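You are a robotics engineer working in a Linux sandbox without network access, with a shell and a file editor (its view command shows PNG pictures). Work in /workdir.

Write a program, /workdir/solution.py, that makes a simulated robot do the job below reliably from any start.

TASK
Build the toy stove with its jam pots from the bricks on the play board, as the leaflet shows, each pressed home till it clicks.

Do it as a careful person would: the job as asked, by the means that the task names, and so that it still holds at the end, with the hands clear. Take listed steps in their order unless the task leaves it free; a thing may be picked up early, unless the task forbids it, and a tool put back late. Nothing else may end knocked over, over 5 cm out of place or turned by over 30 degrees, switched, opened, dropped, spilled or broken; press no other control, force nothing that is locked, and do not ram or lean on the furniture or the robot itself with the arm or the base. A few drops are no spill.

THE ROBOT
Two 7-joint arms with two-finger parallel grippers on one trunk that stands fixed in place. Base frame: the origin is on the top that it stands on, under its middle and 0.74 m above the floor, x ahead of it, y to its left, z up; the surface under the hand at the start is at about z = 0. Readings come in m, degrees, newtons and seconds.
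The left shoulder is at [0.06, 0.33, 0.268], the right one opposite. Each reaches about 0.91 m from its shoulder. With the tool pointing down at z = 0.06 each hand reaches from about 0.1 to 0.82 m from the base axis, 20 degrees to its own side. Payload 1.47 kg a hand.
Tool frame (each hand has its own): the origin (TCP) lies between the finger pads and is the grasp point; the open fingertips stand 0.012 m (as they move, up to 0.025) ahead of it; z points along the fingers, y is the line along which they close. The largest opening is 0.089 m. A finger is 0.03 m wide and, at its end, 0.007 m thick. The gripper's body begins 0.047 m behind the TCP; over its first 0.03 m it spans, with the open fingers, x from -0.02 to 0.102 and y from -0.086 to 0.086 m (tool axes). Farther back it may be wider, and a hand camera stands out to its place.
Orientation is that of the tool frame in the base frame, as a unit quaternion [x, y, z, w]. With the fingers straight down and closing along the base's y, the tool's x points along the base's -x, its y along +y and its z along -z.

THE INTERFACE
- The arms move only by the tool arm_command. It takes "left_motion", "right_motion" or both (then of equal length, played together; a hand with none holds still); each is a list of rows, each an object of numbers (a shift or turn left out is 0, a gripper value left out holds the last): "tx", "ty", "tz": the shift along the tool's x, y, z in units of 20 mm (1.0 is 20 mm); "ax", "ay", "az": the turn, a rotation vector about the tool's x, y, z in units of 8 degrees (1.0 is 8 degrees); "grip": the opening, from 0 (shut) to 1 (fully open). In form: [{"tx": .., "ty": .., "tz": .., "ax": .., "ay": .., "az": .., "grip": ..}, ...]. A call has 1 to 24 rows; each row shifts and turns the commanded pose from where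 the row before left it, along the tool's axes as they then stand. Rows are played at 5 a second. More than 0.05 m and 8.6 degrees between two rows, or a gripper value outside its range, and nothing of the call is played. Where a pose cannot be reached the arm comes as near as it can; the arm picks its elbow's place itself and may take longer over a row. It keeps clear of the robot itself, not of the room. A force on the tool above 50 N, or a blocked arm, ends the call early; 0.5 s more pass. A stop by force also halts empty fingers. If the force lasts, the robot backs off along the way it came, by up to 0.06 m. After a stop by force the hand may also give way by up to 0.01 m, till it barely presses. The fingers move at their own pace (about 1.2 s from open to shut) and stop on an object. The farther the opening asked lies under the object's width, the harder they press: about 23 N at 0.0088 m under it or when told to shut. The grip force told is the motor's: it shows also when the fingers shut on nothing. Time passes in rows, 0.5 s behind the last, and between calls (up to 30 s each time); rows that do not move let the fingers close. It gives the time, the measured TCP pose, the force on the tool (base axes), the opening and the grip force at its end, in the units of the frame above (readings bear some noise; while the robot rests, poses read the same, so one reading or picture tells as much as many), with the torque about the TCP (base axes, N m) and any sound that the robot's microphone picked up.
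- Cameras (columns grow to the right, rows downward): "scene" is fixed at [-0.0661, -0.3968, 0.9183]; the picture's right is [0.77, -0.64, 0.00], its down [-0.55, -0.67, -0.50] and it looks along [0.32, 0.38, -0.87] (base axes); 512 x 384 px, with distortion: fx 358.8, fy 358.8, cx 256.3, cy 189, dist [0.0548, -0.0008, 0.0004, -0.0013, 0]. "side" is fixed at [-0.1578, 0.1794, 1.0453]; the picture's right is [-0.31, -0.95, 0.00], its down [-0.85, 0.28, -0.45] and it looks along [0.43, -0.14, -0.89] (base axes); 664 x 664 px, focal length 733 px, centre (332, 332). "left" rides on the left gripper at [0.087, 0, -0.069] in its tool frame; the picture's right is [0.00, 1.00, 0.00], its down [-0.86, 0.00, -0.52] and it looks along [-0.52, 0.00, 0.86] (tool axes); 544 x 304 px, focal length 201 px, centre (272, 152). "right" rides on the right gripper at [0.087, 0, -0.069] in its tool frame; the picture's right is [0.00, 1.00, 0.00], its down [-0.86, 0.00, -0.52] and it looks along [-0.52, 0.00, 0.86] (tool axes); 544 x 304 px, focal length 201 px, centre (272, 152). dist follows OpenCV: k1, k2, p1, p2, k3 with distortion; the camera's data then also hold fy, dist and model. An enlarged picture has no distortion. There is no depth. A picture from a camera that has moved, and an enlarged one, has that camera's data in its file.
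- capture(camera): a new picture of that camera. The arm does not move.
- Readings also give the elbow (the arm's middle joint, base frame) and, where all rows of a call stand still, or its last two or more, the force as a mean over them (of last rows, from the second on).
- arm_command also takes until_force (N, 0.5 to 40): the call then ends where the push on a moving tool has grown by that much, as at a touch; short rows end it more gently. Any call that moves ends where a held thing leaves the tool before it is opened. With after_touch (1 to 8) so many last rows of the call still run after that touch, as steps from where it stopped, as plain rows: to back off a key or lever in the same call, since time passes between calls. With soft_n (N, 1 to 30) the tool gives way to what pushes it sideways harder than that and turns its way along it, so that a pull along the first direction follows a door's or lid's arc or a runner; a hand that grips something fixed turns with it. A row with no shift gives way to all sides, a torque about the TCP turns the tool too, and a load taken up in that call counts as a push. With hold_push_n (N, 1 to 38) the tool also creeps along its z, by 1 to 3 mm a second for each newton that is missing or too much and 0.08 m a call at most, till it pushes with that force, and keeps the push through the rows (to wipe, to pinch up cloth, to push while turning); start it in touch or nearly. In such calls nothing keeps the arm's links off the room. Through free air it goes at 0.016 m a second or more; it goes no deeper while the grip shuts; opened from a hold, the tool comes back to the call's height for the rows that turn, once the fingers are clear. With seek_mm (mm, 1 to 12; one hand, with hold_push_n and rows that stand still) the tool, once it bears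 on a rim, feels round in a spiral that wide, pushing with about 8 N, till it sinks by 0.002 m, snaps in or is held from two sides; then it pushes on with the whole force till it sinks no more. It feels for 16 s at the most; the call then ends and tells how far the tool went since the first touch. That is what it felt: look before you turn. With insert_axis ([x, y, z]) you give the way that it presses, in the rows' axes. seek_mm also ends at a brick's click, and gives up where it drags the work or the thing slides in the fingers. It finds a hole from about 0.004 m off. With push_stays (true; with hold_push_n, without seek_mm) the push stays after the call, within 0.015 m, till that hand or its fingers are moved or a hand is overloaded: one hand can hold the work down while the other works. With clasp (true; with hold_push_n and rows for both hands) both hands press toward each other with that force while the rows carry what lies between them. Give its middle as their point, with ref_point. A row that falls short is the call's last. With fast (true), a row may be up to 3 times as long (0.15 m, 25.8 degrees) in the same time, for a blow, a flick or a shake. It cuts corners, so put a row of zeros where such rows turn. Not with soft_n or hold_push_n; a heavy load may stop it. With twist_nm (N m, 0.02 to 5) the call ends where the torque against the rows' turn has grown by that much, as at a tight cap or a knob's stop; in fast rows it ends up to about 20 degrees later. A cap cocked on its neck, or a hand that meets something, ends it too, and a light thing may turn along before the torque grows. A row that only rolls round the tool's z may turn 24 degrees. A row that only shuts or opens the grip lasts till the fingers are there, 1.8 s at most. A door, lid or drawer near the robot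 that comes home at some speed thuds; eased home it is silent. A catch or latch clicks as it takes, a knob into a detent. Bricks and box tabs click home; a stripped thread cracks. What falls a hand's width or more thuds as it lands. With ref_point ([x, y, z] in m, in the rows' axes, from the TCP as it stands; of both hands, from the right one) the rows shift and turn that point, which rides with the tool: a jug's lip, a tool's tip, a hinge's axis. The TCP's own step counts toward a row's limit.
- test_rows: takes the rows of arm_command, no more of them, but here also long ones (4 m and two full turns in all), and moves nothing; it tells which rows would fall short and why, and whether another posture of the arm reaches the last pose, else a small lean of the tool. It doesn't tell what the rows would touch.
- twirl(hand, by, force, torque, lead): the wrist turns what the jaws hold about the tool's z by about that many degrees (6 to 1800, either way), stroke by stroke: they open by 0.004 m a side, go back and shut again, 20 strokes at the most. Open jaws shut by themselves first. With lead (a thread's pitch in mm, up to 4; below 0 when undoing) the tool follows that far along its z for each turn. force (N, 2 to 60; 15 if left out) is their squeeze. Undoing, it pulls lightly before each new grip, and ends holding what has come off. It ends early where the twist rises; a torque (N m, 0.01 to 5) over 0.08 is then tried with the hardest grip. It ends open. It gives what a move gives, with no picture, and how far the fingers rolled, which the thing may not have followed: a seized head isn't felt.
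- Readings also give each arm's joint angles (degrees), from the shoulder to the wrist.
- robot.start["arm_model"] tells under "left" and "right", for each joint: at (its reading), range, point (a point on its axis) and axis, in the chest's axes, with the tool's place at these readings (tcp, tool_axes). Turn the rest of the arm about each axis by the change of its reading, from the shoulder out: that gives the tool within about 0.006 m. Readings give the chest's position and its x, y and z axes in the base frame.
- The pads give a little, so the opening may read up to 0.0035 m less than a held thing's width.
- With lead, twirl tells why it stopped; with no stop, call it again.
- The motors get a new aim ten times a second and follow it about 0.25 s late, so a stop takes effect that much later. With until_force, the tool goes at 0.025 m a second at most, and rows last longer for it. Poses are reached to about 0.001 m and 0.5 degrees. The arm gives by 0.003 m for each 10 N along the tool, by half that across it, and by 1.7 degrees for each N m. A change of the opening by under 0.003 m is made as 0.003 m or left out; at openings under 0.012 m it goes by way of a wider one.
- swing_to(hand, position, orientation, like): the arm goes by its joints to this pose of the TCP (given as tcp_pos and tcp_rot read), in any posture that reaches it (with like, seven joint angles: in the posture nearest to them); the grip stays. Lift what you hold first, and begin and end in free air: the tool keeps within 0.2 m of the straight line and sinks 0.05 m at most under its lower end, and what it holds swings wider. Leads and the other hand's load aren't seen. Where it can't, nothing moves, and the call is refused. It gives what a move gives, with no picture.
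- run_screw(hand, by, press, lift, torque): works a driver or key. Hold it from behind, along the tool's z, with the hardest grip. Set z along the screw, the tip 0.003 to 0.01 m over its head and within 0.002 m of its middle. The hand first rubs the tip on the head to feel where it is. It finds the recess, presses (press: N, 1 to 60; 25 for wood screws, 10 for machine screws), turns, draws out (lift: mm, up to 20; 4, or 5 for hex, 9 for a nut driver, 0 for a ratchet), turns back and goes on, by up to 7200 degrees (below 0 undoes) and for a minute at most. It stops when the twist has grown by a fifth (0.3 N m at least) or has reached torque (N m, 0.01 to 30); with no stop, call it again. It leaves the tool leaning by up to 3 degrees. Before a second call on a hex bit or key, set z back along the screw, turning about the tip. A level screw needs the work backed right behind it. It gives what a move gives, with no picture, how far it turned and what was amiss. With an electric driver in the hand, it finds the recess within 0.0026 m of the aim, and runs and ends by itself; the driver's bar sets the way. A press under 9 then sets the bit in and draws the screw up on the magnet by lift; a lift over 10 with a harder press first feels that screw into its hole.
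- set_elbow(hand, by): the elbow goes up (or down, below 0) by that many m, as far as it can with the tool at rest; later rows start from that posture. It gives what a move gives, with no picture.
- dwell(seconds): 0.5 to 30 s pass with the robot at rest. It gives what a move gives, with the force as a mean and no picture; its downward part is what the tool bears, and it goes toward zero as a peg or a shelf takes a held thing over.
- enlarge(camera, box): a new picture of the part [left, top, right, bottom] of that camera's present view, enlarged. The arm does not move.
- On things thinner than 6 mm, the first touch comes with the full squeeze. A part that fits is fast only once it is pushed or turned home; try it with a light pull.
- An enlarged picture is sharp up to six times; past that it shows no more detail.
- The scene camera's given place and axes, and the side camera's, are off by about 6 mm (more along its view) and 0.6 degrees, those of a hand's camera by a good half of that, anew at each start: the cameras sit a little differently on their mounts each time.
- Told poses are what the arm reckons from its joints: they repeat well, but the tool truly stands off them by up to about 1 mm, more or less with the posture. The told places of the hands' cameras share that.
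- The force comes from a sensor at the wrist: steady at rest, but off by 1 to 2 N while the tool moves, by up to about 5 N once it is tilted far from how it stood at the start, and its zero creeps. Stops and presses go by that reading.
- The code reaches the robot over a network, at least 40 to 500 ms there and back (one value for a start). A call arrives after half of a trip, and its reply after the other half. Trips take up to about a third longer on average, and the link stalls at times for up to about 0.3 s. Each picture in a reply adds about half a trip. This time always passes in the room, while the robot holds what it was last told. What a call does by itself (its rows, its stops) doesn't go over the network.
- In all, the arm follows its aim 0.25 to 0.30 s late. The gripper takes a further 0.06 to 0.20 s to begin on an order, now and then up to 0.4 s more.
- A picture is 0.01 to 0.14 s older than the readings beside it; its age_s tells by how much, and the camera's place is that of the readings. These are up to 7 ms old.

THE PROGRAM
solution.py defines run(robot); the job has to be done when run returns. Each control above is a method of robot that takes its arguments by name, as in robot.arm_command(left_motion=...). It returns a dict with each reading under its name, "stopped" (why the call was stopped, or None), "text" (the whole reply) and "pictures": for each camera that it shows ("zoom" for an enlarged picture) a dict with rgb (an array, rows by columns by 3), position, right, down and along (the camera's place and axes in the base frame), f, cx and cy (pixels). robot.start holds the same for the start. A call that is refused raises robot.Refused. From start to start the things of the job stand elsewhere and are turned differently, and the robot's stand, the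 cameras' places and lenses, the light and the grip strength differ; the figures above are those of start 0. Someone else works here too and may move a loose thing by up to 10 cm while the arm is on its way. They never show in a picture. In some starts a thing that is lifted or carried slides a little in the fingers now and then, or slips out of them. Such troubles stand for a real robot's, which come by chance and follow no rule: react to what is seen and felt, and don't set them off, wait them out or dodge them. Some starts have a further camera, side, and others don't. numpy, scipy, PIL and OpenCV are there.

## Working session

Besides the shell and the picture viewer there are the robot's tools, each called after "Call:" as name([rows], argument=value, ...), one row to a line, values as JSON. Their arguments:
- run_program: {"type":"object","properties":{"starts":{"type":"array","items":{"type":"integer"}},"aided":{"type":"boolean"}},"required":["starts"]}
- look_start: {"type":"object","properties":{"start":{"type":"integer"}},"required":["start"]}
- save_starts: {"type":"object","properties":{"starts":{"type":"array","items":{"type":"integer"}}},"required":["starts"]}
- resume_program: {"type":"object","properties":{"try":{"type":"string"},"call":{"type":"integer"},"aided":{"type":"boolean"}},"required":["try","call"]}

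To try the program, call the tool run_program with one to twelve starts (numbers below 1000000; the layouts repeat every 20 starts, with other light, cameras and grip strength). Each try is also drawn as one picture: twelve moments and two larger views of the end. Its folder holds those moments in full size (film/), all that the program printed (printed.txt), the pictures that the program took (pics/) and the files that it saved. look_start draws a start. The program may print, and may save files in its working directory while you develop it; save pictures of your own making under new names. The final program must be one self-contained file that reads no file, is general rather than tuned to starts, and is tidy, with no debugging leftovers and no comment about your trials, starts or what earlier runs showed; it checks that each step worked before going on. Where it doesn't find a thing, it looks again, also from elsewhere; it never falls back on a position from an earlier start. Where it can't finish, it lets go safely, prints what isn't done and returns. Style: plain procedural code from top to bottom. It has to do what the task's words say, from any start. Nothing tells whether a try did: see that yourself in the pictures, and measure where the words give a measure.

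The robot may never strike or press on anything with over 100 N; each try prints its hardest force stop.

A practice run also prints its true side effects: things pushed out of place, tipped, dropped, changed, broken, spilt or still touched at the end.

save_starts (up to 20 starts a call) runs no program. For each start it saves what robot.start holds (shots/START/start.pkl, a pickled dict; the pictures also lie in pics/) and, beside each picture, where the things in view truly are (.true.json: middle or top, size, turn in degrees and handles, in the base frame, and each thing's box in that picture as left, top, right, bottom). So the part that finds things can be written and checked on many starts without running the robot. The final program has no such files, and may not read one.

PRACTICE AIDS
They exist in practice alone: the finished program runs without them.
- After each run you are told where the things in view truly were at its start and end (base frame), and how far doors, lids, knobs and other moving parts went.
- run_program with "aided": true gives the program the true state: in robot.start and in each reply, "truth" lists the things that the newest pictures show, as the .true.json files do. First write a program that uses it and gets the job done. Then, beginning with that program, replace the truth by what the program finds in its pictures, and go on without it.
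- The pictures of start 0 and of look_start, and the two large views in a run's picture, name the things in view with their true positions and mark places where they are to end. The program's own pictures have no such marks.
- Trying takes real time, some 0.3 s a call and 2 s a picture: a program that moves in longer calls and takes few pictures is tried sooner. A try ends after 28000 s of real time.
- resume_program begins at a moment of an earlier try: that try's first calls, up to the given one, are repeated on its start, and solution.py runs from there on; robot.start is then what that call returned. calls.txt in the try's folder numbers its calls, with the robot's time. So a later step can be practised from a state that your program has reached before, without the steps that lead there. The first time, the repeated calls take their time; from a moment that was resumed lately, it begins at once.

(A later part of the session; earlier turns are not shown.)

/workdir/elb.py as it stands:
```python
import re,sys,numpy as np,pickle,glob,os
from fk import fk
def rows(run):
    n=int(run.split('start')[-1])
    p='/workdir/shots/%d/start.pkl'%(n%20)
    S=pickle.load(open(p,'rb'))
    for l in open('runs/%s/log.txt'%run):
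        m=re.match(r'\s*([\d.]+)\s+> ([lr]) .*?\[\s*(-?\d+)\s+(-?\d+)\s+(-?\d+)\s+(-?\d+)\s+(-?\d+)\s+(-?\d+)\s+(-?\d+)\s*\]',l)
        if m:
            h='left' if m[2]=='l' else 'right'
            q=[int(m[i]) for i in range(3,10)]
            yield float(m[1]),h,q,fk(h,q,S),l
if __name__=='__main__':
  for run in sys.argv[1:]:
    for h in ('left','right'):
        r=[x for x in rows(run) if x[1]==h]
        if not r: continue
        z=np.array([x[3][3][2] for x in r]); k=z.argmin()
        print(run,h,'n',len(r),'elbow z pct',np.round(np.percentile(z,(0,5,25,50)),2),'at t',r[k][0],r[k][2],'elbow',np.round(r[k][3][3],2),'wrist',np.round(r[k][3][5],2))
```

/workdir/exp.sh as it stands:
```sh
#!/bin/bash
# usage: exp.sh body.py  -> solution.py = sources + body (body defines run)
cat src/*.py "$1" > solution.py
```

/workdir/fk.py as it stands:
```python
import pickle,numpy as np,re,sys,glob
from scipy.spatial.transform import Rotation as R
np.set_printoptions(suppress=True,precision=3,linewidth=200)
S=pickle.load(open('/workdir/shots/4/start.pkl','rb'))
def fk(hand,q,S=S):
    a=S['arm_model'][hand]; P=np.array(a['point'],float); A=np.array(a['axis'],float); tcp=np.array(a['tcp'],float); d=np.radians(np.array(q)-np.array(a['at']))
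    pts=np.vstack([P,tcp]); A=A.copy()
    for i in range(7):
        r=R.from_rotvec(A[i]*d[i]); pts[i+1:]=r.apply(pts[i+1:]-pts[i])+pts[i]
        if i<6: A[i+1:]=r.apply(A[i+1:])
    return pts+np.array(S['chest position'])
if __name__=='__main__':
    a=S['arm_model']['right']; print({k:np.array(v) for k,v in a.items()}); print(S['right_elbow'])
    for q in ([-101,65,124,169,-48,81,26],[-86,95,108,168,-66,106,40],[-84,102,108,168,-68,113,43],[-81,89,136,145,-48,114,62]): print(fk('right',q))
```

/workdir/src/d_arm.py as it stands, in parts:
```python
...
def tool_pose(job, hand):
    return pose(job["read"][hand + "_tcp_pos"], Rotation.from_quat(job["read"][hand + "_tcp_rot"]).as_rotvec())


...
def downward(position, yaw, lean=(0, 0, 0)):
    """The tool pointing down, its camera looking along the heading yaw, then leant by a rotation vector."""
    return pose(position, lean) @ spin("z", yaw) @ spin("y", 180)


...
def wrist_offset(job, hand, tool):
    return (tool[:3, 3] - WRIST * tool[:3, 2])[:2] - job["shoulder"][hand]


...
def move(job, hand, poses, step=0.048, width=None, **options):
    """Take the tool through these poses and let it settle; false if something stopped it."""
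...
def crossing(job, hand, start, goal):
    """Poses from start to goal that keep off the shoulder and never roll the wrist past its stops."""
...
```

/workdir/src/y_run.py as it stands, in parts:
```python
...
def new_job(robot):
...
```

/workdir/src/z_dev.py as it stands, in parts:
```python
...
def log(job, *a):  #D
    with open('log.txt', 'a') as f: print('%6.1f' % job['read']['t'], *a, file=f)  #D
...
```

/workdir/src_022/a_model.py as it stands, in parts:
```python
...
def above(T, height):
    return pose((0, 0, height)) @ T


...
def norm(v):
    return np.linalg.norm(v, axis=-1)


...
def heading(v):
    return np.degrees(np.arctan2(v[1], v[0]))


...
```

```bash
cd /workdir && python3 elb.py 015_start8 016_start20 016_start21 016_start31 022_start22 022_start23 022_start24 023_start23 024_start24 2>&1 | cut -c1-220; python3 - <<'E'
from elb import *
for t,h,q,P,l in rows('024_start24'):
    if h=='right' and not 'hold_push' in l:
        r=np.linalg.norm(P[5][:2]-P[0][:2])
        if t>400 and t<1000: print(t,q,'elbow',np.round(P[3],2),'wrist',np.round(P[5],2),'r %.3f'%r)
E
```

```text
015_start8 left n 137 elbow z pct [0.47 0.51 0.55 0.56] at t 64.5 [29, -55, -47, 141, -37, 85, -88] elbow [-0.11  0.47  0.47] wrist [0.23 0.51 0.49]
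015_start8 right n 195 elbow z pct [0.4  0.44 0.53 0.55] at t 548.3 [24, -70, -49, 174, -48, 75, -10] elbow [-0.16 -0.47  0.4 ] wrist [ 0.18 -0.41  0.36]
016_start20 left n 193 elbow z pct [0.41 0.48 0.54 0.56] at t 919.8 [-28, -70, -32, 153, -30, 92, -87] elbow [-0.18  0.23  0.41] wrist [0.04 0.49 0.5 ]
016_start20 right n 168 elbow z pct [0.39 0.49 0.54 0.55] at t 866.1 [-19, -72, 51, 138, 49, 100, 58] elbow [-0.18 -0.2   0.39] wrist [ 0.13 -0.07  0.5 ]
016_start21 left n 115 elbow z pct [0.4  0.43 0.5  0.56] at t 509.1 [-25, -72, -33, 153, -32, 95, 50] elbow [-0.19  0.24  0.4 ] wrist [0.04 0.49 0.5 ]
016_start21 right n 77 elbow z pct [0.45 0.46 0.52 0.55] at t 656.6 [77, -63, -20, 155, -18, 86, -66] elbow [ 0.02 -0.57  0.45] wrist [ 0.17 -0.25  0.5 ]
016_start31 left n 55 elbow z pct [0.29 0.38 0.48 0.51] at t 468.0 [10, -93, -42, 145, -49, 118, -61] elbow [-0.22  0.42  0.29] wrist [0.03 0.55 0.5 ]
016_start31 right n 34 elbow z pct [0.36 0.43 0.48 0.51] at t 399.1 [-24, -77, 53, 135, 54, 104, 56] elbow [-0.18 -0.18  0.36] wrist [ 0.12 -0.05  0.5 ]
022_start22 left n 242 elbow z pct [0.49 0.51 0.56 0.56] at t 904.8 [-18, 31, 13, 106, -10, 53, 4] elbow [0.25 0.38 0.49] wrist [0.54 0.39 0.3 ]
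022_start22 right n 211 elbow z pct [0.48 0.5  0.54 0.55] at t 953.1 [18, -54, 26, 179, 26, 56, 18] elbow [-0.15 -0.37  0.48] wrist [ 0.15 -0.24  0.34]
022_start23 left n 383 elbow z pct [0.31 0.4  0.47 0.53] at t 2373.2 [-122, 89, 132, 138, -56, 115, 61] elbow [-0.06  0.6   0.31] wrist [0.23 0.54 0.5 ]
022_start23 right n 29 elbow z pct [0.5  0.5  0.53 0.55] at t 127.9 [19, -49, -15, 151, -12, 77, -79] elbow [-0.11 -0.4   0.5 ] wrist [ 0.23 -0.35  0.5 ]
022_start24 left n 310 elbow z pct [0.41 0.46 0.53 0.56] at t 2315.7 [-53, -69, 49, 141, 46, 96, 32] elbow [-0.07  0.1   0.41] wrist [0.26 0.19 0.5 ]
022_start24 right n 42 elbow z pct [0.44 0.49 0.51 0.55] at t 758.2 [56, -62, -34, 150, -29, 87, -50] elbow [-0.05 -0.54  0.44] wrist [ 0.24 -0.35  0.5 ]
023_start23 left n 214 elbow z pct [0.48 0.5  0.54 0.55] at t 747.4 [-22, -50, -56, 160, -26, 92, 33] elbow [-0.15  0.29  0.48] wrist [0.07 0.55 0.37]
023_start23 right n 172 elbow z pct [0.45 0.46 0.5  0.51] at t 471.6 [20, 46, 59, 102, -46, 60, 8] elbow [ 0.26 -0.21  0.45] wrist [0.28 0.12 0.33]
024_start24 left n 289 elbow z pct [0.34 0.43 0.49 0.54] at t 987.9 [65, -79, -73, 179, -62, 58, -14] elbow [-0.01  0.61  0.34] wrist [0.2  0.34 0.3 ]
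024_start24 right n 127 elbow z pct [0.22 0.27 0.35 0.51] at t 929.0 [-84, 102, 108, 168, -68, 113, 43] elbow [ 0.14 -0.61  0.22] wrist [ 0.25 -0.3   0.33]
558.2 [25, 10, 15, 130, -4, 40, 75] elbow [ 0.15 -0.28  0.55] wrist [ 0.36 -0.09  0.34] r 0.382
559.6 [25, 13, 15, 130, -5, 38, 76] elbow [ 0.16 -0.27  0.54] wrist [ 0.36 -0.09  0.32] r 0.385
562.6 [26, 18, 14, 131, -8, 31, 77] elbow [ 0.18 -0.26  0.53] wrist [ 0.36 -0.09  0.28] r 0.383
564.3 [26, 18, 14, 131, -8, 31, 77] elbow [ 0.18 -0.26  0.53] wrist [ 0.36 -0.09  0.28] r 0.383
565.3 [25, 14, 15, 131, -6, 36, 76] elbow [ 0.16 -0.27  0.54] wrist [ 0.36 -0.09  0.31] r 0.381
568.4 [30, 8, 26, 130, -18, 44, 25] elbow [ 0.12 -0.27  0.55] wrist [ 0.28 -0.02  0.35] r 0.378
570.9 [26, -1, 33, 138, 40, 34, -64] elbow [ 0.08 -0.29  0.56] wrist [ 0.23 -0.04  0.36] r 0.338
572.7 [26, -1, 33, 138, 40, 34, -64] elbow [ 0.08 -0.29  0.56] wrist [ 0.23 -0.04  0.36] r 0.338
573.9 [26, -1, 33, 138, 40, 34, -64] elbow [ 0.08 -0.29  0.56] wrist [ 0.23 -0.04  0.36] r 0.338
575.7 [26, -1, 33, 138, 40, 34, -64] elbow [ 0.08 -0.29  0.56] wrist [ 0.23 -0.04  0.36] r 0.338
576.7 [26, -1, 33, 138, 40, 34, -64] elbow [ 0.08 -0.29  0.56] wrist [ 0.23 -0.04  0.36] r 0.338
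577.8 [26, -3, 32, 138, 40, 36, -64] elbow [ 0.07 -0.29  0.56] wrist [ 0.24 -0.04  0.37] r 0.335
581.5 [34, -14, 33, 126, 8, 66, -117] elbow [ 0.02 -0.32  0.56] wrist [ 0.17 -0.01  0.49] r 0.337
588.7 [11, -35, 65, 154, 42, 51, 42] elbow [-0.1  -0.31  0.52] wrist [ 0.09 -0.07  0.35] r 0.260
589.7 [10, -33, 68, 155, 43, 47, 42] elbow [-0.09 -0.31  0.52] wrist [ 0.09 -0.07  0.34] r 0.259
591.1 [6, -28, 74, 156, 44, 41, 43] elbow [-0.07 -0.29  0.53] wrist [ 0.09 -0.07  0.31] r 0.259
593.7 [-11, -19, 93, 157, 44, 29, 43] elbow [-0.03 -0.26  0.54] wrist [ 0.09 -0.07  0.27] r 0.258
595.4 [-11, -19, 93, 157, 44, 29, 43] elbow [-0.03 -0.26  0.54] wrist [ 0.09 -0.07  0.27] r 0.258
596.5 [4, -25, 77, 157, 43, 37, 43] elbow [-0.06 -0.29  0.54] wrist [ 0.09 -0.08  0.3 ] r 0.256
600.0 [2, 26, 66, 122, -31, 51, -6] elbow [ 0.21 -0.28  0.52] wrist [0.27 0.03 0.36] r 0.413
602.2 [2, 26, 65, 122, -31, 50, -6] elbow [ 0.21 -0.28  0.52] wrist [0.27 0.03 0.36] r 0.414
604.2 [6, 29, 61, 123, -35, 48, -4] elbow [ 0.22 -0.27  0.51] wrist [0.27 0.03 0.33] r 0.414
605.7 [6, 29, 61, 122, -34, 48, -4] elbow [ 0.22 -0.27  0.51] wrist [0.27 0.03 0.33] r 0.418
606.7 [6, 29, 61, 123, -34, 48, -4] elbow [ 0.22 -0.27  0.51] wrist [0.27 0.03 0.33] r 0.414
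607.7 [5, 29, 61, 123, -34, 48, -4] elbow [ 0.22 -0.27  0.51] wrist [0.28 0.02 0.33] r 0.414
609.4 [6, 29, 61, 123, -35, 47, -4] elbow [ 0.22 -0.27  0.51] wrist [0.27 0.03 0.33] r 0.414
620.1 [7, 30, 59, 123, -35, 46, -3] elbow [ 0.22 -0.26  0.51] wrist [0.27 0.03 0.32] r 0.416
622.3 [7, 30, 59, 124, -35, 46, -3] elbow [ 0.22 -0.26  0.51] wrist [0.27 0.02 0.31] r 0.412
623.5 [2, 24, 66, 122, -28, 52, -8] elbow [ 0.2  -0.28  0.53] wrist [0.26 0.03 0.37] r 0.411
625.2 [0, 23, 66, 123, -28, 50, -8] elbow [ 0.19 -0.28  0.53] wrist [0.27 0.02 0.37] r 0.407
626.7 [0, 23, 66, 123, -28, 50, -8] elbow [ 0.19 -0.28  0.53] wrist [0.27 0.02 0.37] r 0.407
628.7 [4, 26, 62, 124, -32, 48, -6] elbow [ 0.21 -0.27  0.52] wrist [0.27 0.02 0.34] r 0.408
630.3 [4, 26, 62, 124, -32, 47, -5] elbow [ 0.21 -0.27  0.52] wrist [0.27 0.02 0.34] r 0.408
639.3 [5, 27, 61, 124, -32, 48, -6] elbow [ 0.21 -0.27  0.52] wrist [0.27 0.02 0.33] r 0.409
640.3 [0, 22, 67, 123, -26, 52, -10] elbow [ 0.19 -0.28  0.53] wrist [0.26 0.02 0.37] r 0.406
641.9 [0, 22, 67, 123, -26, 52, -10] elbow [ 0.19 -0.28  0.53] wrist [0.26 0.02 0.37] r 0.406
646.3 [-114, 63, 143, 149, -32, 88, 37] elbow [-0.01 -0.56  0.44] wrist [ 0.25 -0.34  0.5 ] r 0.192
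691.2 [-9, 23, 76, 135, -68, 52, -64] elbow [ 0.19 -0.3   0.53] wrist [ 0.23 -0.01  0.33] r 0.359
692.0 [-9, 23, 76, 135, -68, 52, -64] elbow [ 0.19 -0.3   0.53] wrist [ 0.23 -0.01  0.33] r 0.359
707.0 [-30, 37, 114, 124, -34, 76, -82] elbow [ 0.22 -0.37  0.51] wrist [ 0.21 -0.02  0.49] r 0.348
726.4 [-17, 28, 83, 133, -58, 52, -75] elbow [ 0.21 -0.32  0.52] wrist [ 0.25 -0.02  0.35] r 0.365
727.8 [-13, 29, 77, 133, -61, 51, -73] elbow [ 0.22 -0.31  0.52] wrist [ 0.26 -0.02  0.33] r 0.369
730.4 [-7, 34, 68, 132, -68, 48, -70] elbow [ 0.24 -0.3   0.5 ] wrist [ 0.28 -0.02  0.29] r 0.378
732.2 [-7, 34, 68, 132, -68, 48, -70] elbow [ 0.24 -0.3   0.5 ] wrist [ 0.28 -0.02  0.29] r 0.378
733.2 [-12, 29, 75, 133, -62, 49, -73] elbow [ 0.22 -0.31  0.52] wrist [ 0.27 -0.02  0.33] r 0.370
734.4 [-24, 25, 91, 134, -52, 53, -78] elbow [ 0.19 -0.33  0.53] wrist [ 0.24 -0.02  0.37] r 0.355
740.7 [-44, 64, 74, 142, -156, 28, 89] elbow [ 0.29 -0.48  0.38] wrist [ 0.35 -0.18  0.22] r 0.328
742.9 [-42, 68, 71, 141, -160, 31, 89] elbow [ 0.3  -0.48  0.36] wrist [ 0.35 -0.17  0.2 ] r 0.329
743.9 [-42, 68, 71, 141, -160, 31, 89] elbow [ 0.3  -0.48  0.36] wrist [ 0.35 -0.17  0.2 ] r 0.329
745.1 [-55, 61, 78, 150, -158, 26, 90] elbow [ 0.25 -0.52  0.4 ] wrist [ 0.33 -0.22  0.23] r 0.291
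749.6 [-108, 67, 141, 148, -36, 92, 42] elbow [ 0.01 -0.58  0.42] wrist [ 0.26 -0.34  0.5 ] r 0.195
828.3 [-95, 44, 121, 162, -46, 55, 62] elbow [ 0.09 -0.52  0.5 ] wrist [ 0.27 -0.26  0.34] r 0.219
829.5 [-92, 40, 116, 162, -49, 50, 63] elbow [ 0.1  -0.5   0.51] wrist [ 0.27 -0.25  0.33] r 0.225
832.1 [-86, 30, 106, 164, -52, 38, 64] elbow [ 0.12 -0.46  0.53] wrist [ 0.27 -0.26  0.29] r 0.221
833.4 [-85, 30, 106, 163, -52, 38, 64] elbow [ 0.12 -0.46  0.53] wrist [ 0.27 -0.25  0.29] r 0.226
834.4 [-91, 38, 114, 163, -50, 47, 64] elbow [ 0.11 -0.49  0.51] wrist [ 0.27 -0.25  0.32] r 0.222
838.1 [1, 39, 72, 110, -36, 77, -3] elbow [ 0.26 -0.28  0.49] wrist [0.31 0.06 0.38] r 0.457
839.3 [1, 39, 72, 110, -36, 77, -3] elbow [ 0.26 -0.28  0.49] wrist [0.31 0.06 0.38] r 0.457
840.5 [1, 39, 72, 110, -36, 77, -3] elbow [ 0.26 -0.28  0.49] wrist [0.31 0.06 0.38] r 0.457
842.1 [1, 39, 72, 110, -36, 77, -3] elbow [ 0.26 -0.28  0.49] wrist [0.31 0.06 0.38] r 0.457
843.1 [1, 39, 72, 109, -36, 77, -4] elbow [ 0.26 -0.28  0.49] wrist [0.31 0.06 0.39] r 0.460
844.1 [1, 39, 74, 107, -35, 80, -4] elbow [ 0.25 -0.28  0.49] wrist [0.31 0.06 0.41] r 0.463
847.9 [-20, 51, 113, 122, -46, 86, -72] elbow [ 0.28 -0.36  0.47] wrist [ 0.22 -0.01  0.5 ] r 0.356
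890.1 [-108, 67, 141, 149, -36, 92, 41] elbow [ 0.01 -0.58  0.42] wrist [ 0.25 -0.34  0.49] r 0.193
924.9 [-101, 65, 124, 169, -48, 81, 26] elbow [ 0.05 -0.59  0.42] wrist [ 0.23 -0.29  0.35] r 0.176
927.0 [-86, 95, 108, 168, -66, 106, 40] elbow [ 0.13 -0.62  0.26] wrist [ 0.25 -0.3   0.33] r 0.191
929.0 [-84, 102, 108, 168, -68, 113, 43] elbow [ 0.14 -0.61  0.22] wrist [ 0.25 -0.3   0.33] r 0.190
930.0 [-82, 97, 113, 165, -63, 110, 43] elbow [ 0.15 -0.61  0.25] wrist [ 0.26 -0.3   0.35] r 0.199
935.4 [-89, 91, 102, 155, -56, 104, 73] elbow [ 0.12 -0.62  0.27] wrist [ 0.32 -0.34  0.32] r 0.262
936.7 [-90, 91, 99, 157, -59, 102, 72] elbow [ 0.11 -0.62  0.27] wrist [ 0.31 -0.34  0.31] r 0.255
939.5 [-94, 91, 91, 161, -67, 100, 71] elbow [ 0.09 -0.63  0.26] wrist [ 0.3  -0.34  0.27] r 0.237
940.8 [-94, 91, 91, 161, -67, 100, 72] elbow [ 0.09 -0.63  0.26] wrist [ 0.3  -0.34  0.27] r 0.237
941.8 [-91, 91, 97, 158, -61, 102, 73] elbow [ 0.11 -0.62  0.27] wrist [ 0.31 -0.34  0.3 ] r 0.251
943.0 [-85, 89, 109, 149, -50, 107, 73] elbow [ 0.13 -0.62  0.29] wrist [ 0.34 -0.34  0.36] r 0.282
947.7 [-32, 78, 83, 119, -67, 58, 139] elbow [ 0.33 -0.44  0.32] wrist [ 0.43 -0.11  0.26] r 0.436
950.0 [-31, 79, 80, 118, -69, 56, 139] elbow [ 0.33 -0.43  0.32] wrist [ 0.44 -0.11  0.24] r 0.439
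951.5 [-31, 79, 80, 118, -68, 56, 139] elbow [ 0.33 -0.43  0.32] wrist [ 0.44 -0.11  0.24] r 0.439
952.7 [-36, 77, 87, 119, -63, 62, 136] elbow [ 0.32 -0.46  0.33] wrist [ 0.45 -0.13  0.29] r 0.435
957.0 [-81, 89, 136, 145, -48, 114, 62] elbow [ 0.14 -0.61  0.31] wrist [ 0.28 -0.35  0.49] r 0.223
```

```bash
cd /workdir && ls shots/4/ shots/4/pics runs/024_start24 runs/024_start24/film && cat shots/4/pics/000_scene.true.json | head -c 3000
```

```text
runs/024_start24:
calls.txt
film
film.png
job.pkl
job01.pkl
job02.pkl
job03.pkl
job04.pkl
job05.pkl
job06.pkl
job07.pkl
job08.pkl
job09.pkl
job10.pkl
job11.pkl
job12.pkl
log.txt
pics
printed.txt
solution.py
views

runs/024_start24/film:
00_0s.png
01_39s.png
02_64s.png
03_108s.png
04_196s.png
05_285s.png
06_360s.png
07_503s.png
08_716s.png
09_931s.png
10_1037s.png
11_1207s.png

shots/4/:
pics
start.pkl

shots/4/pics:
000_left.json
000_left.png
000_left.true.json
000_right.json
000_right.png
000_right.true.json
000_scene.json
000_scene.png
000_scene.true.json
000_side.json
000_side.png
000_side.true.json
{"time_s": 0.0, "things": [{"name": "green base plate", "centre": [0.278, 0.059, 0.011], "size": [0.128, 0.096, 0.011], "yaw": -88.0, "tilt": 0, "foot_top_z": [0.006, 0.017], "box": [249, 191, 284, 217]}, {"name": "black two-by-three brick", "centre": [0.102, 0.436, 0.012], "size": [0.048, 0.032, 0.023], "yaw": 171.0, "tilt": 0, "foot_top_z": [0.0, 0.023]}, {"name": "white two-by-three brick", "centre": [0.184, 0.307, 0.015], "size": [0.048, 0.032, 0.023], "yaw": 10.0, "tilt": 8, "foot_top_z": [0.0, 0.031], "box": [195, 204, 206, 217]}, {"name": "white two-by-three brick", "centre": [0.24, 0.254, 0.018], "size": [0.048, 0.032, 0.023], "yaw": -166.0, "tilt": 0, "foot_top_z": [0.006, 0.029], "box": [213, 195, 222, 207]}, {"name":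 "orange two-by-three brick", "centre": [0.424, 0.074, 0.018], "size": [0.048, 0.032, 0.023], "yaw": -112.0, "tilt": 0, "foot_top_z": [0.006, 0.029], "box": [264, 167, 278, 179]}, {"name": "white two-by-three brick", "centre": [0.284, 0.407, 0.016], "size": [0.048, 0.032, 0.023], "yaw": 179.0, "tilt": 17, "foot_top_z": [0.0, 0.032], "box": [179, 179, 193, 191]}, {"name": "white two-by-three brick", "centre": [0.505, 0.231, 0.017], "size": [0.048, 0.032, 0.023], "yaw": -141.0, "tilt": 11, "foot_top_z": [0.0, 0.034], "box": [236, 146, 246, 158]}, {"name": "dark grey three-by-three building plate", "centre": [0.411, -0.036, 0.011], "size": [0.048, 0.048, 0.011], "yaw": -122.0, "tilt": 0, "foot_top_z": [0.006, 0.017], "box": [287, 174, 303, 188]}, {"name": "dark grey three-by-three building plate", "centre": [0.143, -0.021, 0.005], "size": [0.048, 0.048, 0.011], "yaw": 180.0, "tilt": 0, "foot_top_z": [0.0, 0.011], "box": [273, 233, 288, 249]}, {"name": "white one-by-six brick", "centre": [0.298, -0.183, 0.018], "size": [0.096, 0.016, 0.023], "yaw": -176.0, "tilt": 0, "foot_top_z": [0.006, 0.029], "box": [326, 199, 331, 224]}, {"name": "purple round brick", "centre": [0.21, -0.263, 0.018], "size": [0.032, 0.032, 0.023], "yaw": -32.0, "tilt": 0, "foot_top_z": [0.006, 0.029], "box": [344, 233, 355, 243]}, {"name": "blue round brick", "centre": [0.399, 0.198, 0.018], "size": [0.032, 0.032, 0.023], "yaw": 166.0, "tilt": 0, "foot_top_z": [0.006, 0.029], "box": [238, 167, 245, 176]}, {"name": "red round plate", "centre": [0.152, -0.121, 0.005], "size": [0.032, 0.032, 0.011], "yaw": -43.0, "tilt": 0, "foot_top_z": [0.0, 0.011], "box": [304, 240, 312, 249]}, {"name": "blue round brick", "centre": [0.593, 0.362, 0.012], "size": [0.032, 0.032, 0.023], "yaw": -151.0, "tilt": 0, "foot_top_z":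 [0.0, 0.023], "box": [216, 130, 223, 138]}, {"name": "yellow one-by-two brick", "centre": [0.35, 0.219, 0.018], "size": [0.032, 0.016, 0.023], "yaw": 169.0, "tilt": 0, "foot_top_z": [0.006, 0.029], "box": [230, 176, 237, 185]}, {"name": "black round plate", "centre": [0.35, -0.293, 0.008], "size": [0.032, 0.032, 0.011], "yaw": -63.0, "tilt": 12, "foot_top_z": [0.0, 0.017], "box": [352, 203, 361, 210]}]}
```

View /workdir/runs/024_start24/film/09_931s.png

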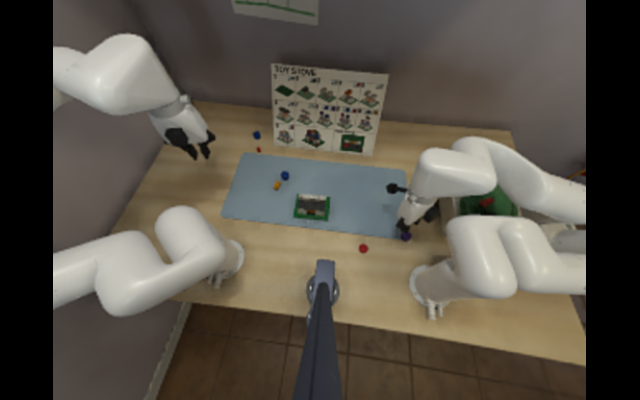

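```bash
cd /workdir && python3 -c "
from PIL import Image
a=Image.open('shots/4/pics/000_scene.png'); b=Image.open('shots/4/pics/000_side.png')
a=a.resize((a.width*2,a.height*2)); W=Image.new('RGB',(a.width+b.width,max(a.height,b.height))); W.paste(a,(0,0)); W.paste(b,(a.width,0)); W.save('v/a.png')"; sed -n 535,548p runs/024_start24/calls.txt | cut -c1-200
```

```text
535 916.2 s arm_command
536 917.4 s arm_command
537 917.5 s enlarge
538 918.8 s test_rows
539 922.6 s arm_command
540 922.7 s test_rows
541 924.9 s arm_command
542 925.0 s enlarge
543 927.0 s arm_command
544 929.0 s arm_command
545 930.0 s arm_command
546 930.1 s enlarge
547 931.2 s test_rows
548 931.3 s test_rows
```

View /workdir/v/a.png

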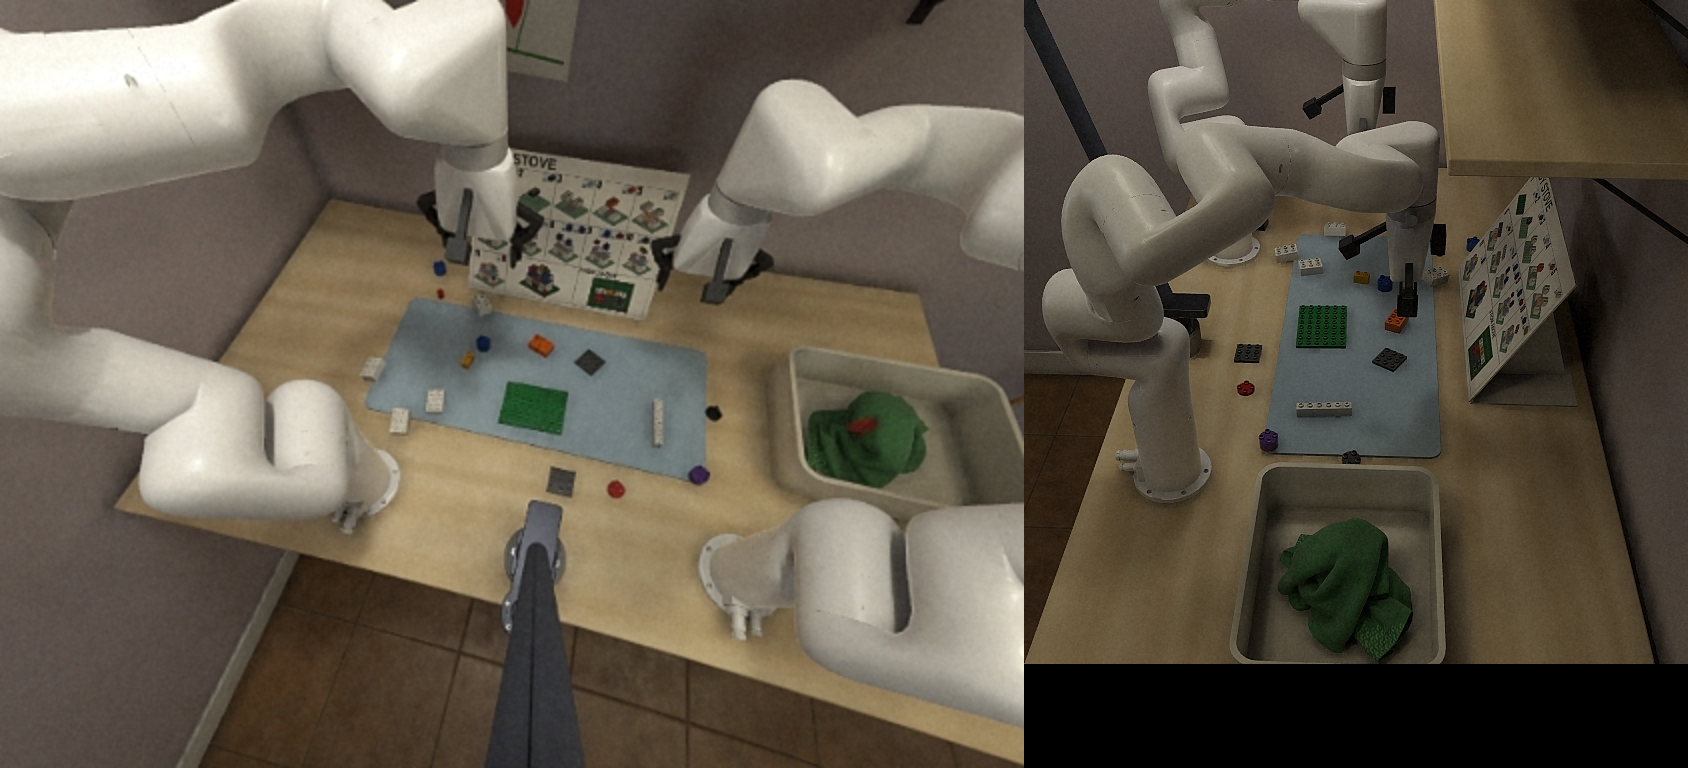

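```bash
cd /workdir && cat > e3.py <<'E'

def _run(robot):
    job = new_job(robot)
    def st(tag, hand):
        r = job["read"]; log(job, tag, np.round(r[hand + "_joint angles"]).astype(int), "elbow", np.round(r[hand + "_elbow"], 3), "tcp", np.round(np.array(r[hand + "_tcp_pos"]) * 1000, 1), r["stopped"], [l for l in r["text"].split("\n") if "elbow" in l.lower() and not l.startswith(("left_", "right_"))])
    def go(hand, x, y, z, roll, lean=(0, 0, 0)):
        p = np.array([x, y, z]); b = heading(wrist_offset(job, hand, downward(p, 0, lean)))
        move(job, hand, crossing(job, hand, tool_pose(job, hand), downward(p, b + roll, lean))); st("go", hand)
    def up(hand, by=0.2):
        try:
            job["read"] = robot.set_elbow(hand=hand, by=by); st("UP", hand)
        except robot.Refused as e: log(job, "refused", e)
    go("left", 0.3, 0.4, 0.25, 180)
    h = "right"
    seq = [(0.3, -0.28, 0.25, 180), (0.1, 0.0, 0.12, 200), (0.28, 0.07, 0.13, 180), (0.3, -0.28, 0.25, 180), (0.28, 0.07, 0.13, 140), (0.3, -0.28, 0.25, 180)]
    for s in seq: go(h, *s)
    log(job, "--- raise")
    up(h); up(h)
    go(h, 0.26, -0.26, 0.12, 180); up(h)
    go(h, 0.28, 0.07, 0.13, 180); up(h)
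    log(job, "--- guarded")
    for s in seq: go(h, *s); up(h)
    for r in (0.23, 0.21, 0.195, 0.18):
        go(h, 0.06 + r * 0.9, -0.33 + r * 0.436, 0.12, 180); up(h)
        move(job, h, [above(tool_pose(job, h), -0.05)], 0.01); st("down r=%.3f" % r, h)
        move(job, h, [above(tool_pose(job, h), 0.05)])
E
./exp.sh e3.py
```

```text
(no output)
```

Call:
run_program(starts=[24])

```text
start 24: the program ran to its end; ended at 82 s after 42 calls; force stops 0; side effects: none; picture: runs/025_start24/film.png
truly, at the start (base frame, m): green base plate middle [0.278, 0.059, 0.011], turned -88.0 degrees; black two-by-three brick middle [0.102, 0.436, 0.012], turned 171.0 degrees; white two-by-three brick middle [0.184, 0.307, 0.015], turned 10.0 degrees; white two-by-three brick middle [0.24, 0.254, 0.018], turned -166.0 degrees; orange two-by-three brick middle [0.424, 0.074, 0.018], turned -112.0 degrees; white two-by-three brick middle [0.284, 0.407, 0.016], turned 179.0 degrees; white two-by-three brick middle [0.505, 0.231, 0.017], turned -141.0 degrees; dark grey three-by-three building plate middle [0.411, -0.036, 0.011], turned -122.0 degrees; dark grey three-by-three building plate middle [0.143, -0.021, 0.005], turned 180.0 degrees; white one-by-six brick middle [0.298, -0.183, 0.018], turned -176.0 degrees; purple round brick middle [0.21, -0.263, 0.018], turned -32.0 degrees; blue round brick middle [0.399, 0.198, 0.018], turned 166.0 degrees; red round plate middle [0.152, -0.121, 0.005], turned -43.0 degrees; blue round brick middle [0.593, 0.362, 0.012], turned -151.0 degrees; yellow one-by-two brick middle [0.35, 0.219, 0.018], turned 169.0 degrees; black round plate middle [0.35, -0.293, 0.008], turned -63.0 degrees
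truly, at the end (base frame, m): green base plate middle [0.278, 0.059, 0.011], turned -88.0 degrees; black two-by-three brick middle [0.102, 0.436, 0.012], turned 171.0 degrees; white two-by-three brick middle [0.184, 0.307, 0.015], turned 10.0 degrees; white two-by-three brick middle [0.24, 0.254, 0.018], turned -166.0 degrees; orange two-by-three brick middle [0.424, 0.074, 0.018], turned -112.0 degrees; white two-by-three brick middle [0.284, 0.407, 0.016], turned 179.0 degrees; white two-by-three brick middle [0.505, 0.231, 0.017], turned -141.0 degrees; dark grey three-by-three building plate middle [0.411, -0.036, 0.011], turned -122.0 degrees; dark grey three-by-three building plate middle [0.143, -0.021, 0.005], turned 180.0 degrees; white one-by-six brick middle [0.298, -0.183, 0.018], turned -176.0 degrees; purple round brick middle [0.21, -0.263, 0.018], turned -32.0 degrees; blue round brick middle [0.399, 0.198, 0.018], turned 166.0 degrees; red round plate middle [0.152, -0.121, 0.005], turned -43.0 degrees; blue round brick middle [0.593, 0.362, 0.012], turned -151.0 degrees; yellow one-by-two brick middle [0.35, 0.219, 0.018], turned 169.0 degrees; black round plate middle [0.35, -0.293, 0.008], turned -63.0 degrees
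```

```bash
cd /workdir && grep -v "    > " runs/025_start24/log.txt | cut -c1-250
```

```text
   6.7 go [-15 -47  -1 151  -1  76   1] elbow [-0.112  0.285  0.507] tcp [299.7 399.5 249.8] None []
  12.1 go [ 29 -50 -13 152 -10  77  11] elbow [-0.1   -0.431  0.497] tcp [ 299.6 -279.2  250.3] None []
  15.9 go [ 76 -17   8 154   3  43 -22] elbow [ 0.045 -0.363  0.563] tcp [ 99.5  -1.1 119.7] None []
  17.9 go [ 61   6   0 128   0  47  -1] elbow [ 0.099 -0.26   0.555] tcp [280.9  70.4 129.4] None []
  21.1 go [ 33 -51 -16 152 -12  78  13] elbow [-0.097 -0.448  0.492] tcp [ 298.5 -280.2  248.7] None []
  24.4 go [ 54   6   8 128  -1  47  41] elbow [ 0.102 -0.262  0.555] tcp [281.   69.6 127.9] None []
  27.6 go [ 32 -50 -16 151 -12  78  13] elbow [-0.095 -0.446  0.494] tcp [ 299.2 -281.3  250.9] None []
  27.6 --- raise
  28.6 UP [ 23 -49  -9 152  -7  77   7] elbow [-0.107 -0.411  0.5  ] tcp [ 299.3 -280.8  250.6] None []
  29.5 UP [ 23 -49  -9 152  -7  77   7] elbow [-0.108 -0.412  0.5  ] tcp [ 299.3 -280.8  250.7] None []
  31.2 go [ 26 -50  -8 174  -7  56   6] elbow [-0.109 -0.419  0.497] tcp [ 260.4 -260.   119.7] None []
  32.1 UP [ 26 -50  -8 174  -7  56   6] elbow [-0.109 -0.419  0.497] tcp [ 260.5 -260.   119.9] None []
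  34.9 go [ 52   5   9 129  -1  46   1] elbow [ 0.1   -0.264  0.555] tcp [278.3  70.2 129.6] None []
  35.8 UP [ 52   5   9 129  -1  46   1] elbow [ 0.1   -0.264  0.555] tcp [278.2  70.3 129.5] None []
  35.8 --- guarded
  39.0 go [ 26 -49 -11 151  -9  77   9] elbow [-0.103 -0.422  0.499] tcp [ 299.4 -280.4  251. ] None []
  40.0 UP [ 26 -49 -11 151  -9  77   9] elbow [-0.103 -0.422  0.499] tcp [ 299.5 -280.4  250.9] None []
  43.8 go [ 73 -17  10 153   4  43 -23] elbow [ 0.041 -0.361  0.563] tcp [100.    0.5 120.1] None []
  44.7 UP [ 73 -17  10 153   4  43 -23] elbow [ 0.041 -0.361  0.563] tcp [100.3   0.4 120.2] None []
  46.7 go [ 58   5   3 128   0  46   0] elbow [ 0.098 -0.263  0.556] tcp [280.3  70.3 130.3] None []
  47.6 UP [ 58   5   3 129   0  46   0] elbow [ 0.098 -0.263  0.556] tcp [279.8  70.2 130.4] None []
  50.8 go [ 30 -49 -14 151 -11  78  12] elbow [-0.095 -0.436  0.499] tcp [ 300.2 -279.1  251.1] None []
  51.9 UP [ 21 -48  -7 151  -6  77   6] elbow [-0.107 -0.402  0.504] tcp [ 300.1 -279.4  250.9] None []
  55.1 go [ 39   6  23 128  -3  46  42] elbow [ 0.107 -0.266  0.555] tcp [280.5  70.7 129.6] None []
  56.0 UP [ 39   5  23 128  -3  46  42] elbow [ 0.106 -0.267  0.555] tcp [280.7  70.2 129.7] None []
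  59.2 go [ 20 -48  -6 152  -5  77   5] elbow [-0.111 -0.398  0.502] tcp [ 299.7 -279.7  251.5] None []
  60.1 UP [ 20 -48  -6 152  -5  76   5] elbow [-0.111 -0.398  0.502] tcp [ 299.8 -279.4  251.5] None []
  61.9 go [ 28 -43  -2 171  -2  52   2] elbow [-0.083 -0.408  0.517] tcp [ 267.  -229.4  119.9] None []
  62.9 UP [ 28 -43  -2 171  -2  52   2] elbow [-0.083 -0.408  0.517] tcp [ 267.1 -229.5  120.1] None []
  64.9 down r=0.230 [ 28 -33  -2 175  -2  38   2] elbow [-0.041 -0.385  0.543] tcp [ 267.  -229.4   70.2] None []
  67.1 go [ 29 -50  -3 175  -3  56   2] elbow [-0.107 -0.424  0.496] tcp [ 249.6 -238.   119.3] None []
  68.0 UP [ 29 -50  -3 174  -3  56   2] elbow [-0.106 -0.424  0.496] tcp [ 249.7 -237.9  119.4] None []
  70.0 down r=0.210 [ 28 -40  -4 179  -4  41   2] elbow [-0.069 -0.403  0.526] tcp [ 248.8 -238.3   70.5] None []
  72.2 go [ 28 -57  -3 177  -3  60   2] elbow [-0.13  -0.434  0.472] tcp [ 235.5 -245.   119.6] None []
  73.2 UP [ 28 -57  -3 177  -3  60   2] elbow [-0.129 -0.434  0.473] tcp [ 235.6 -245.   119.6] None []
  75.2 down r=0.195 [ 44 -49 -29 181 -29  48  18] elbow [-0.061 -0.48   0.495] tcp [ 235.8 -244.7   70.1] None []
  77.4 go [ 44 -66 -23 178 -23  68  17] elbow [-0.104 -0.516  0.432] tcp [ 222.2 -251.4  119.9] None []
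  78.5 UP [ 31 -63  -7 179  -7  64   5] elbow [-0.14  -0.458  0.447] tcp [ 222.1 -251.5  119.7] None []
  80.6 down r=0.180 [ 59 -67 -53 181 -53  67  34] elbow [-0.038 -0.572  0.41 ] tcp [ 221.9 -251.2   70.2] None []
```

```bash
cd /workdir && cat > e3.py <<'E'

def _run(robot):
    job = new_job(robot)
    def st(tag, hand):
        r = job["read"]; log(job, tag, np.round(r[hand + "_joint angles"]).astype(int), "elbow", np.round(r[hand + "_elbow"], 3), "tcp", np.round(np.array(r[hand + "_tcp_pos"]) * 1000, 1), r["stopped"], [l for l in r["text"].split("\n") if not l.startswith(("left_", "right_", "t:", "chest", "head"))])
    def go(hand, x, y, z, roll, lean=(0, 0, 0)):
        p = np.array([x, y, z]); b = heading(wrist_offset(job, hand, downward(p, 0, lean)))
        move(job, hand, crossing(job, hand, tool_pose(job, hand), downward(p, b + roll, lean))); st("go", hand)
    def up(hand, by=0.2):
        try:
            job["read"] = robot.set_elbow(hand=hand, by=by); st("UP", hand)
        except robot.Refused as e: log(job, "refused", e)
    def like(hand, q):
        try:
            r = job["read"]
            job["read"] = robot.swing_to(hand=hand, position=list(r[hand + "_tcp_pos"]), orientation=list(r[hand + "_tcp_rot"]), like=q); st("SWING", hand)
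        except robot.Refused as e: log(job, "refused", e)
    go("left", 0.3, 0.45, 0.25, 180)
    h = "right"
    go(h, 0.28, 0.05, 0.15, 180)
    like(h, [0, 23, 66, 123, -28, 50, -8])
    up(h); up(h); up(h)
    go(h, 0.3, -0.3, 0.25, 180); up(h); up(h)
    log(job, "--- again, unguarded")
    go(h, 0.28, 0.05, 0.15, 180)
    like(h, [-10, 28, 80, 123, -28, 50, -8])
    go(h, 0.3, -0.3, 0.25, 180); up(h); up(h); up(h)
    go(h, 0.28, 0.05, 0.15, 180); up(h); up(h)
    go(h, 0.3, -0.3, 0.25, 180); up(h); up(h)
    log(job, "--- swing")
    go(h, 0.28, 0.05, 0.15, 180)
    like(h, [-10, 28, 80, 123, -28, 50, -8])
    like(h, [60, 10, 0, 128, 0, 46, 0])
    like(h, [-10, 28, 80, 123, -28, 50, -8])
    go(h, 0.3, -0.3, 0.25, 180)
    like(h, [10, -48, 0, 151, 0, 77, 0])
E
./exp.sh e3.py
```

```text
(no output)
```

Call:
run_program(starts=[24])

```text
start 24: the program ran to its end; ended at 61 s after 28 calls; force stops 0; side effects: none; picture: runs/026_start24/film.png
truly, at the start (base frame, m): green base plate middle [0.278, 0.059, 0.011], turned -88.0 degrees; black two-by-three brick middle [0.102, 0.436, 0.012], turned 171.0 degrees; white two-by-three brick middle [0.184, 0.307, 0.015], turned 10.0 degrees; white two-by-three brick middle [0.24, 0.254, 0.018], turned -166.0 degrees; orange two-by-three brick middle [0.424, 0.074, 0.018], turned -112.0 degrees; white two-by-three brick middle [0.284, 0.407, 0.016], turned 179.0 degrees; white two-by-three brick middle [0.505, 0.231, 0.017], turned -141.0 degrees; dark grey three-by-three building plate middle [0.411, -0.036, 0.011], turned -122.0 degrees; dark grey three-by-three building plate middle [0.143, -0.021, 0.005], turned 180.0 degrees; white one-by-six brick middle [0.298, -0.183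, 0.018], turned -176.0 degrees; purple round brick middle [0.21, -0.263, 0.018], turned -32.0 degrees; blue round brick middle [0.399, 0.198, 0.018], turned 166.0 degrees; red round plate middle [0.152, -0.121, 0.005], turned -43.0 degrees; blue round brick middle [0.593, 0.362, 0.012], turned -151.0 degrees; yellow one-by-two brick middle [0.35, 0.219, 0.018], turned 169.0 degrees; black round plate middle [0.35, -0.293, 0.008], turned -63.0 degrees
truly, at the end (base frame, m): green base plate middle [0.278, 0.059, 0.011], turned -88.0 degrees; black two-by-three brick middle [0.102, 0.436, 0.012], turned 171.0 degrees; white two-by-three brick middle [0.184, 0.307, 0.015], turned 10.0 degrees; white two-by-three brick middle [0.24, 0.254, 0.018], turned -166.0 degrees; orange two-by-three brick middle [0.424, 0.074, 0.018], turned -112.0 degrees; white two-by-three brick middle [0.284, 0.407, 0.016], turned 179.0 degrees; white two-by-three brick middle [0.505, 0.231, 0.017], turned -141.0 degrees; dark grey three-by-three building plate middle [0.411, -0.036, 0.011], turned -122.0 degrees; dark grey three-by-three building plate middle [0.143, -0.021, 0.005], turned 180.0 degrees; white one-by-six brick middle [0.298, -0.183, 0.018], turned -176.0 degrees; purple round brick middle [0.21, -0.263, 0.018], turned -32.0 degrees; blue round brick middle [0.399, 0.198, 0.018], turned 166.0 degrees; red round plate middle [0.152, -0.121, 0.005], turned -43.0 degrees; blue round brick middle [0.593, 0.362, 0.012], turned -151.0 degrees; yellow one-by-two brick middle [0.35, 0.219, 0.018], turned 169.0 degrees; black round plate middle [0.35, -0.293, 0.008], turned -63.0 degrees
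```

```bash
cd /workdir && grep -v "    > " runs/026_start24/log.txt | cut -c1-330
```

```text
   6.9 go [-21 -42  -5 149  -3  74   3] elbow [-0.09   0.278  0.52 ] tcp [299.7 449.9 250.4] None ["left joints allow a turn about the tool's z of: [260.0, -260.0]"]
  10.7 go [ 80   0 -20 130   0  50   0] elbow [ 0.087 -0.283  0.561] tcp [280.   50.4 150.1] None ["right joints allow a turn about the tool's z of: [170.0, -170.0]"]
  12.8 SWING [ 80   0 -20 130   0  50   0] elbow [ 0.087 -0.283  0.561] tcp [280.1  50.2 150.1] None []
  13.7 UP [ 80   0 -20 130   0  50   0] elbow [ 0.087 -0.283  0.561] tcp [280.1  50.2 150.1] None ['right hand out of reach, approached as far as the arm can: row 1']
  14.6 UP [ 80   0 -20 130   0  50   0] elbow [ 0.087 -0.283  0.561] tcp [280.1  50.2 150.1] None ['right hand out of reach, approached as far as the arm can: row 1']
  15.5 UP [ 80   0 -20 130   0  50   0] elbow [ 0.087 -0.283  0.561] tcp [280.1  50.2 150.1] None ['right hand out of reach, approached as far as the arm can: row 1']
  18.7 go [ 42 -55 -25 151 -21  81  22] elbow [-0.084 -0.489  0.474] tcp [ 299.4 -300.2  249.6] None ["right joints allow a turn about the tool's z of: [210.0, -260.0]"]
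  20.0 UP [ 13 -49  -4 152  -4  77   4] elbow [-0.12  -0.377  0.5  ] tcp [ 299.6 -299.8  249.5] None ['right hand out of reach, approached as far as the arm can: row 1']
  20.9 UP [ 13 -49  -5 152  -4  77   4] elbow [-0.121 -0.377  0.5  ] tcp [ 299.6 -299.8  249.8] None ['right hand out of reach, approached as far as the arm can: row 1']
  20.9 --- again, unguarded
  24.1 go [ 40   0  20 131   0  49   0] elbow [ 0.086 -0.285  0.561] tcp [278.6  49.8 150.2] None ["right joints allow a turn about the tool's z of: [170.0, -170.0]"]
  26.3 SWING [-29  12  91 130 -16  51  12] elbow [ 0.14  -0.314  0.554] tcp [278.3  49.8 149.8] None []
  29.5 go [-113   68  142  149  -35   93   41] elbow [-0.011 -0.579  0.415] tcp [ 298.7 -300.   250.7] None ["right joints allow a turn about the tool's z of: [170.0, -270.0]"]
  31.0 UP [-151   51  164  152  -13   79   14] elbow [-0.105 -0.437  0.491] tcp [ 298.7 -299.8  251.3] None ['right hand out of reach, approached as far as the arm can: row 1']
  32.0 UP [-162   50  172  152   -7   77    7] elbow [-0.117 -0.397  0.498] tcp [ 298.7 -299.6  251.1] None ['right hand out of reach, approached as far as the arm can: row 1']
  33.0 UP [-162   50  172  152   -7   77    7] elbow [-0.117 -0.397  0.498] tcp [ 298.8 -299.7  251.3] None ['right hand out of reach, approached as far as the arm can: row 1']
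  36.2 go [-87   0 146 131   0  49   0] elbow [ 0.086 -0.285  0.561] tcp [280.7  50.  150.5] None ["right joints allow a turn about the tool's z of: [170.0, -170.0]"]
  37.1 UP [-87   0 146 131   0  49   0] elbow [ 0.086 -0.285  0.561] tcp [280.7  49.9 150.3] None ['right hand out of reach, approached as far as the arm can: row 1']
  38.0 UP [-87   0 146 131   0  49   0] elbow [ 0.086 -0.285  0.561] tcp [280.7  50.  150.4] None ['right hand out of reach, approached as far as the arm can: row 1']
  41.2 go [-130   58  150  151  -25   84   28] elbow [-0.066 -0.517  0.462] tcp [ 300.4 -300.2  250.8] None ["right joints allow a turn about the tool's z of: [170.0, -270.0]"]
  42.5 UP [-160   49  171  152   -8   77    8] elbow [-0.115 -0.401  0.498] tcp [ 300.7 -299.5  250.7] None ['right hand out of reach, approached as far as the arm can: row 1']
  43.5 UP [-160   49  171  152   -8   77    8] elbow [-0.115 -0.402  0.498] tcp [ 300.6 -299.6  250.8] None ['right hand out of reach, approached as far as the arm can: row 1']
  43.5 --- swing
  46.7 go [-86   0 146 130   1  50   0] elbow [ 0.086 -0.283  0.561] tcp [280.9  50.4 149.7] None ["right joints allow a turn about the tool's z of: [170.0, -170.0]"]
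  48.6 SWING [-27  13  89 130 -16  51  12] elbow [ 0.142 -0.313  0.554] tcp [281.3  49.9 149.4] None []
  51.1 SWING [ 46   0  13 130   0  50   0] elbow [ 0.088 -0.283  0.561] tcp [281.   49.8 149.4] None []
  53.4 SWING [-27  13  89 130 -16  51  12] elbow [ 0.142 -0.313  0.554] tcp [281.5  50.2 149.9] None []
  56.6 go [-114   68  142  150  -35   93   41] elbow [-0.015 -0.579  0.414] tcp [ 298.2 -300.8  249.6] None ["right joints allow a turn about the tool's z of: [170.0, -270.0]"]
  60.9 SWING [  8 -49  -1 152   0  77   0] elbow [-0.126 -0.357  0.499] tcp [ 298.  -300.7  249.8] None []
```

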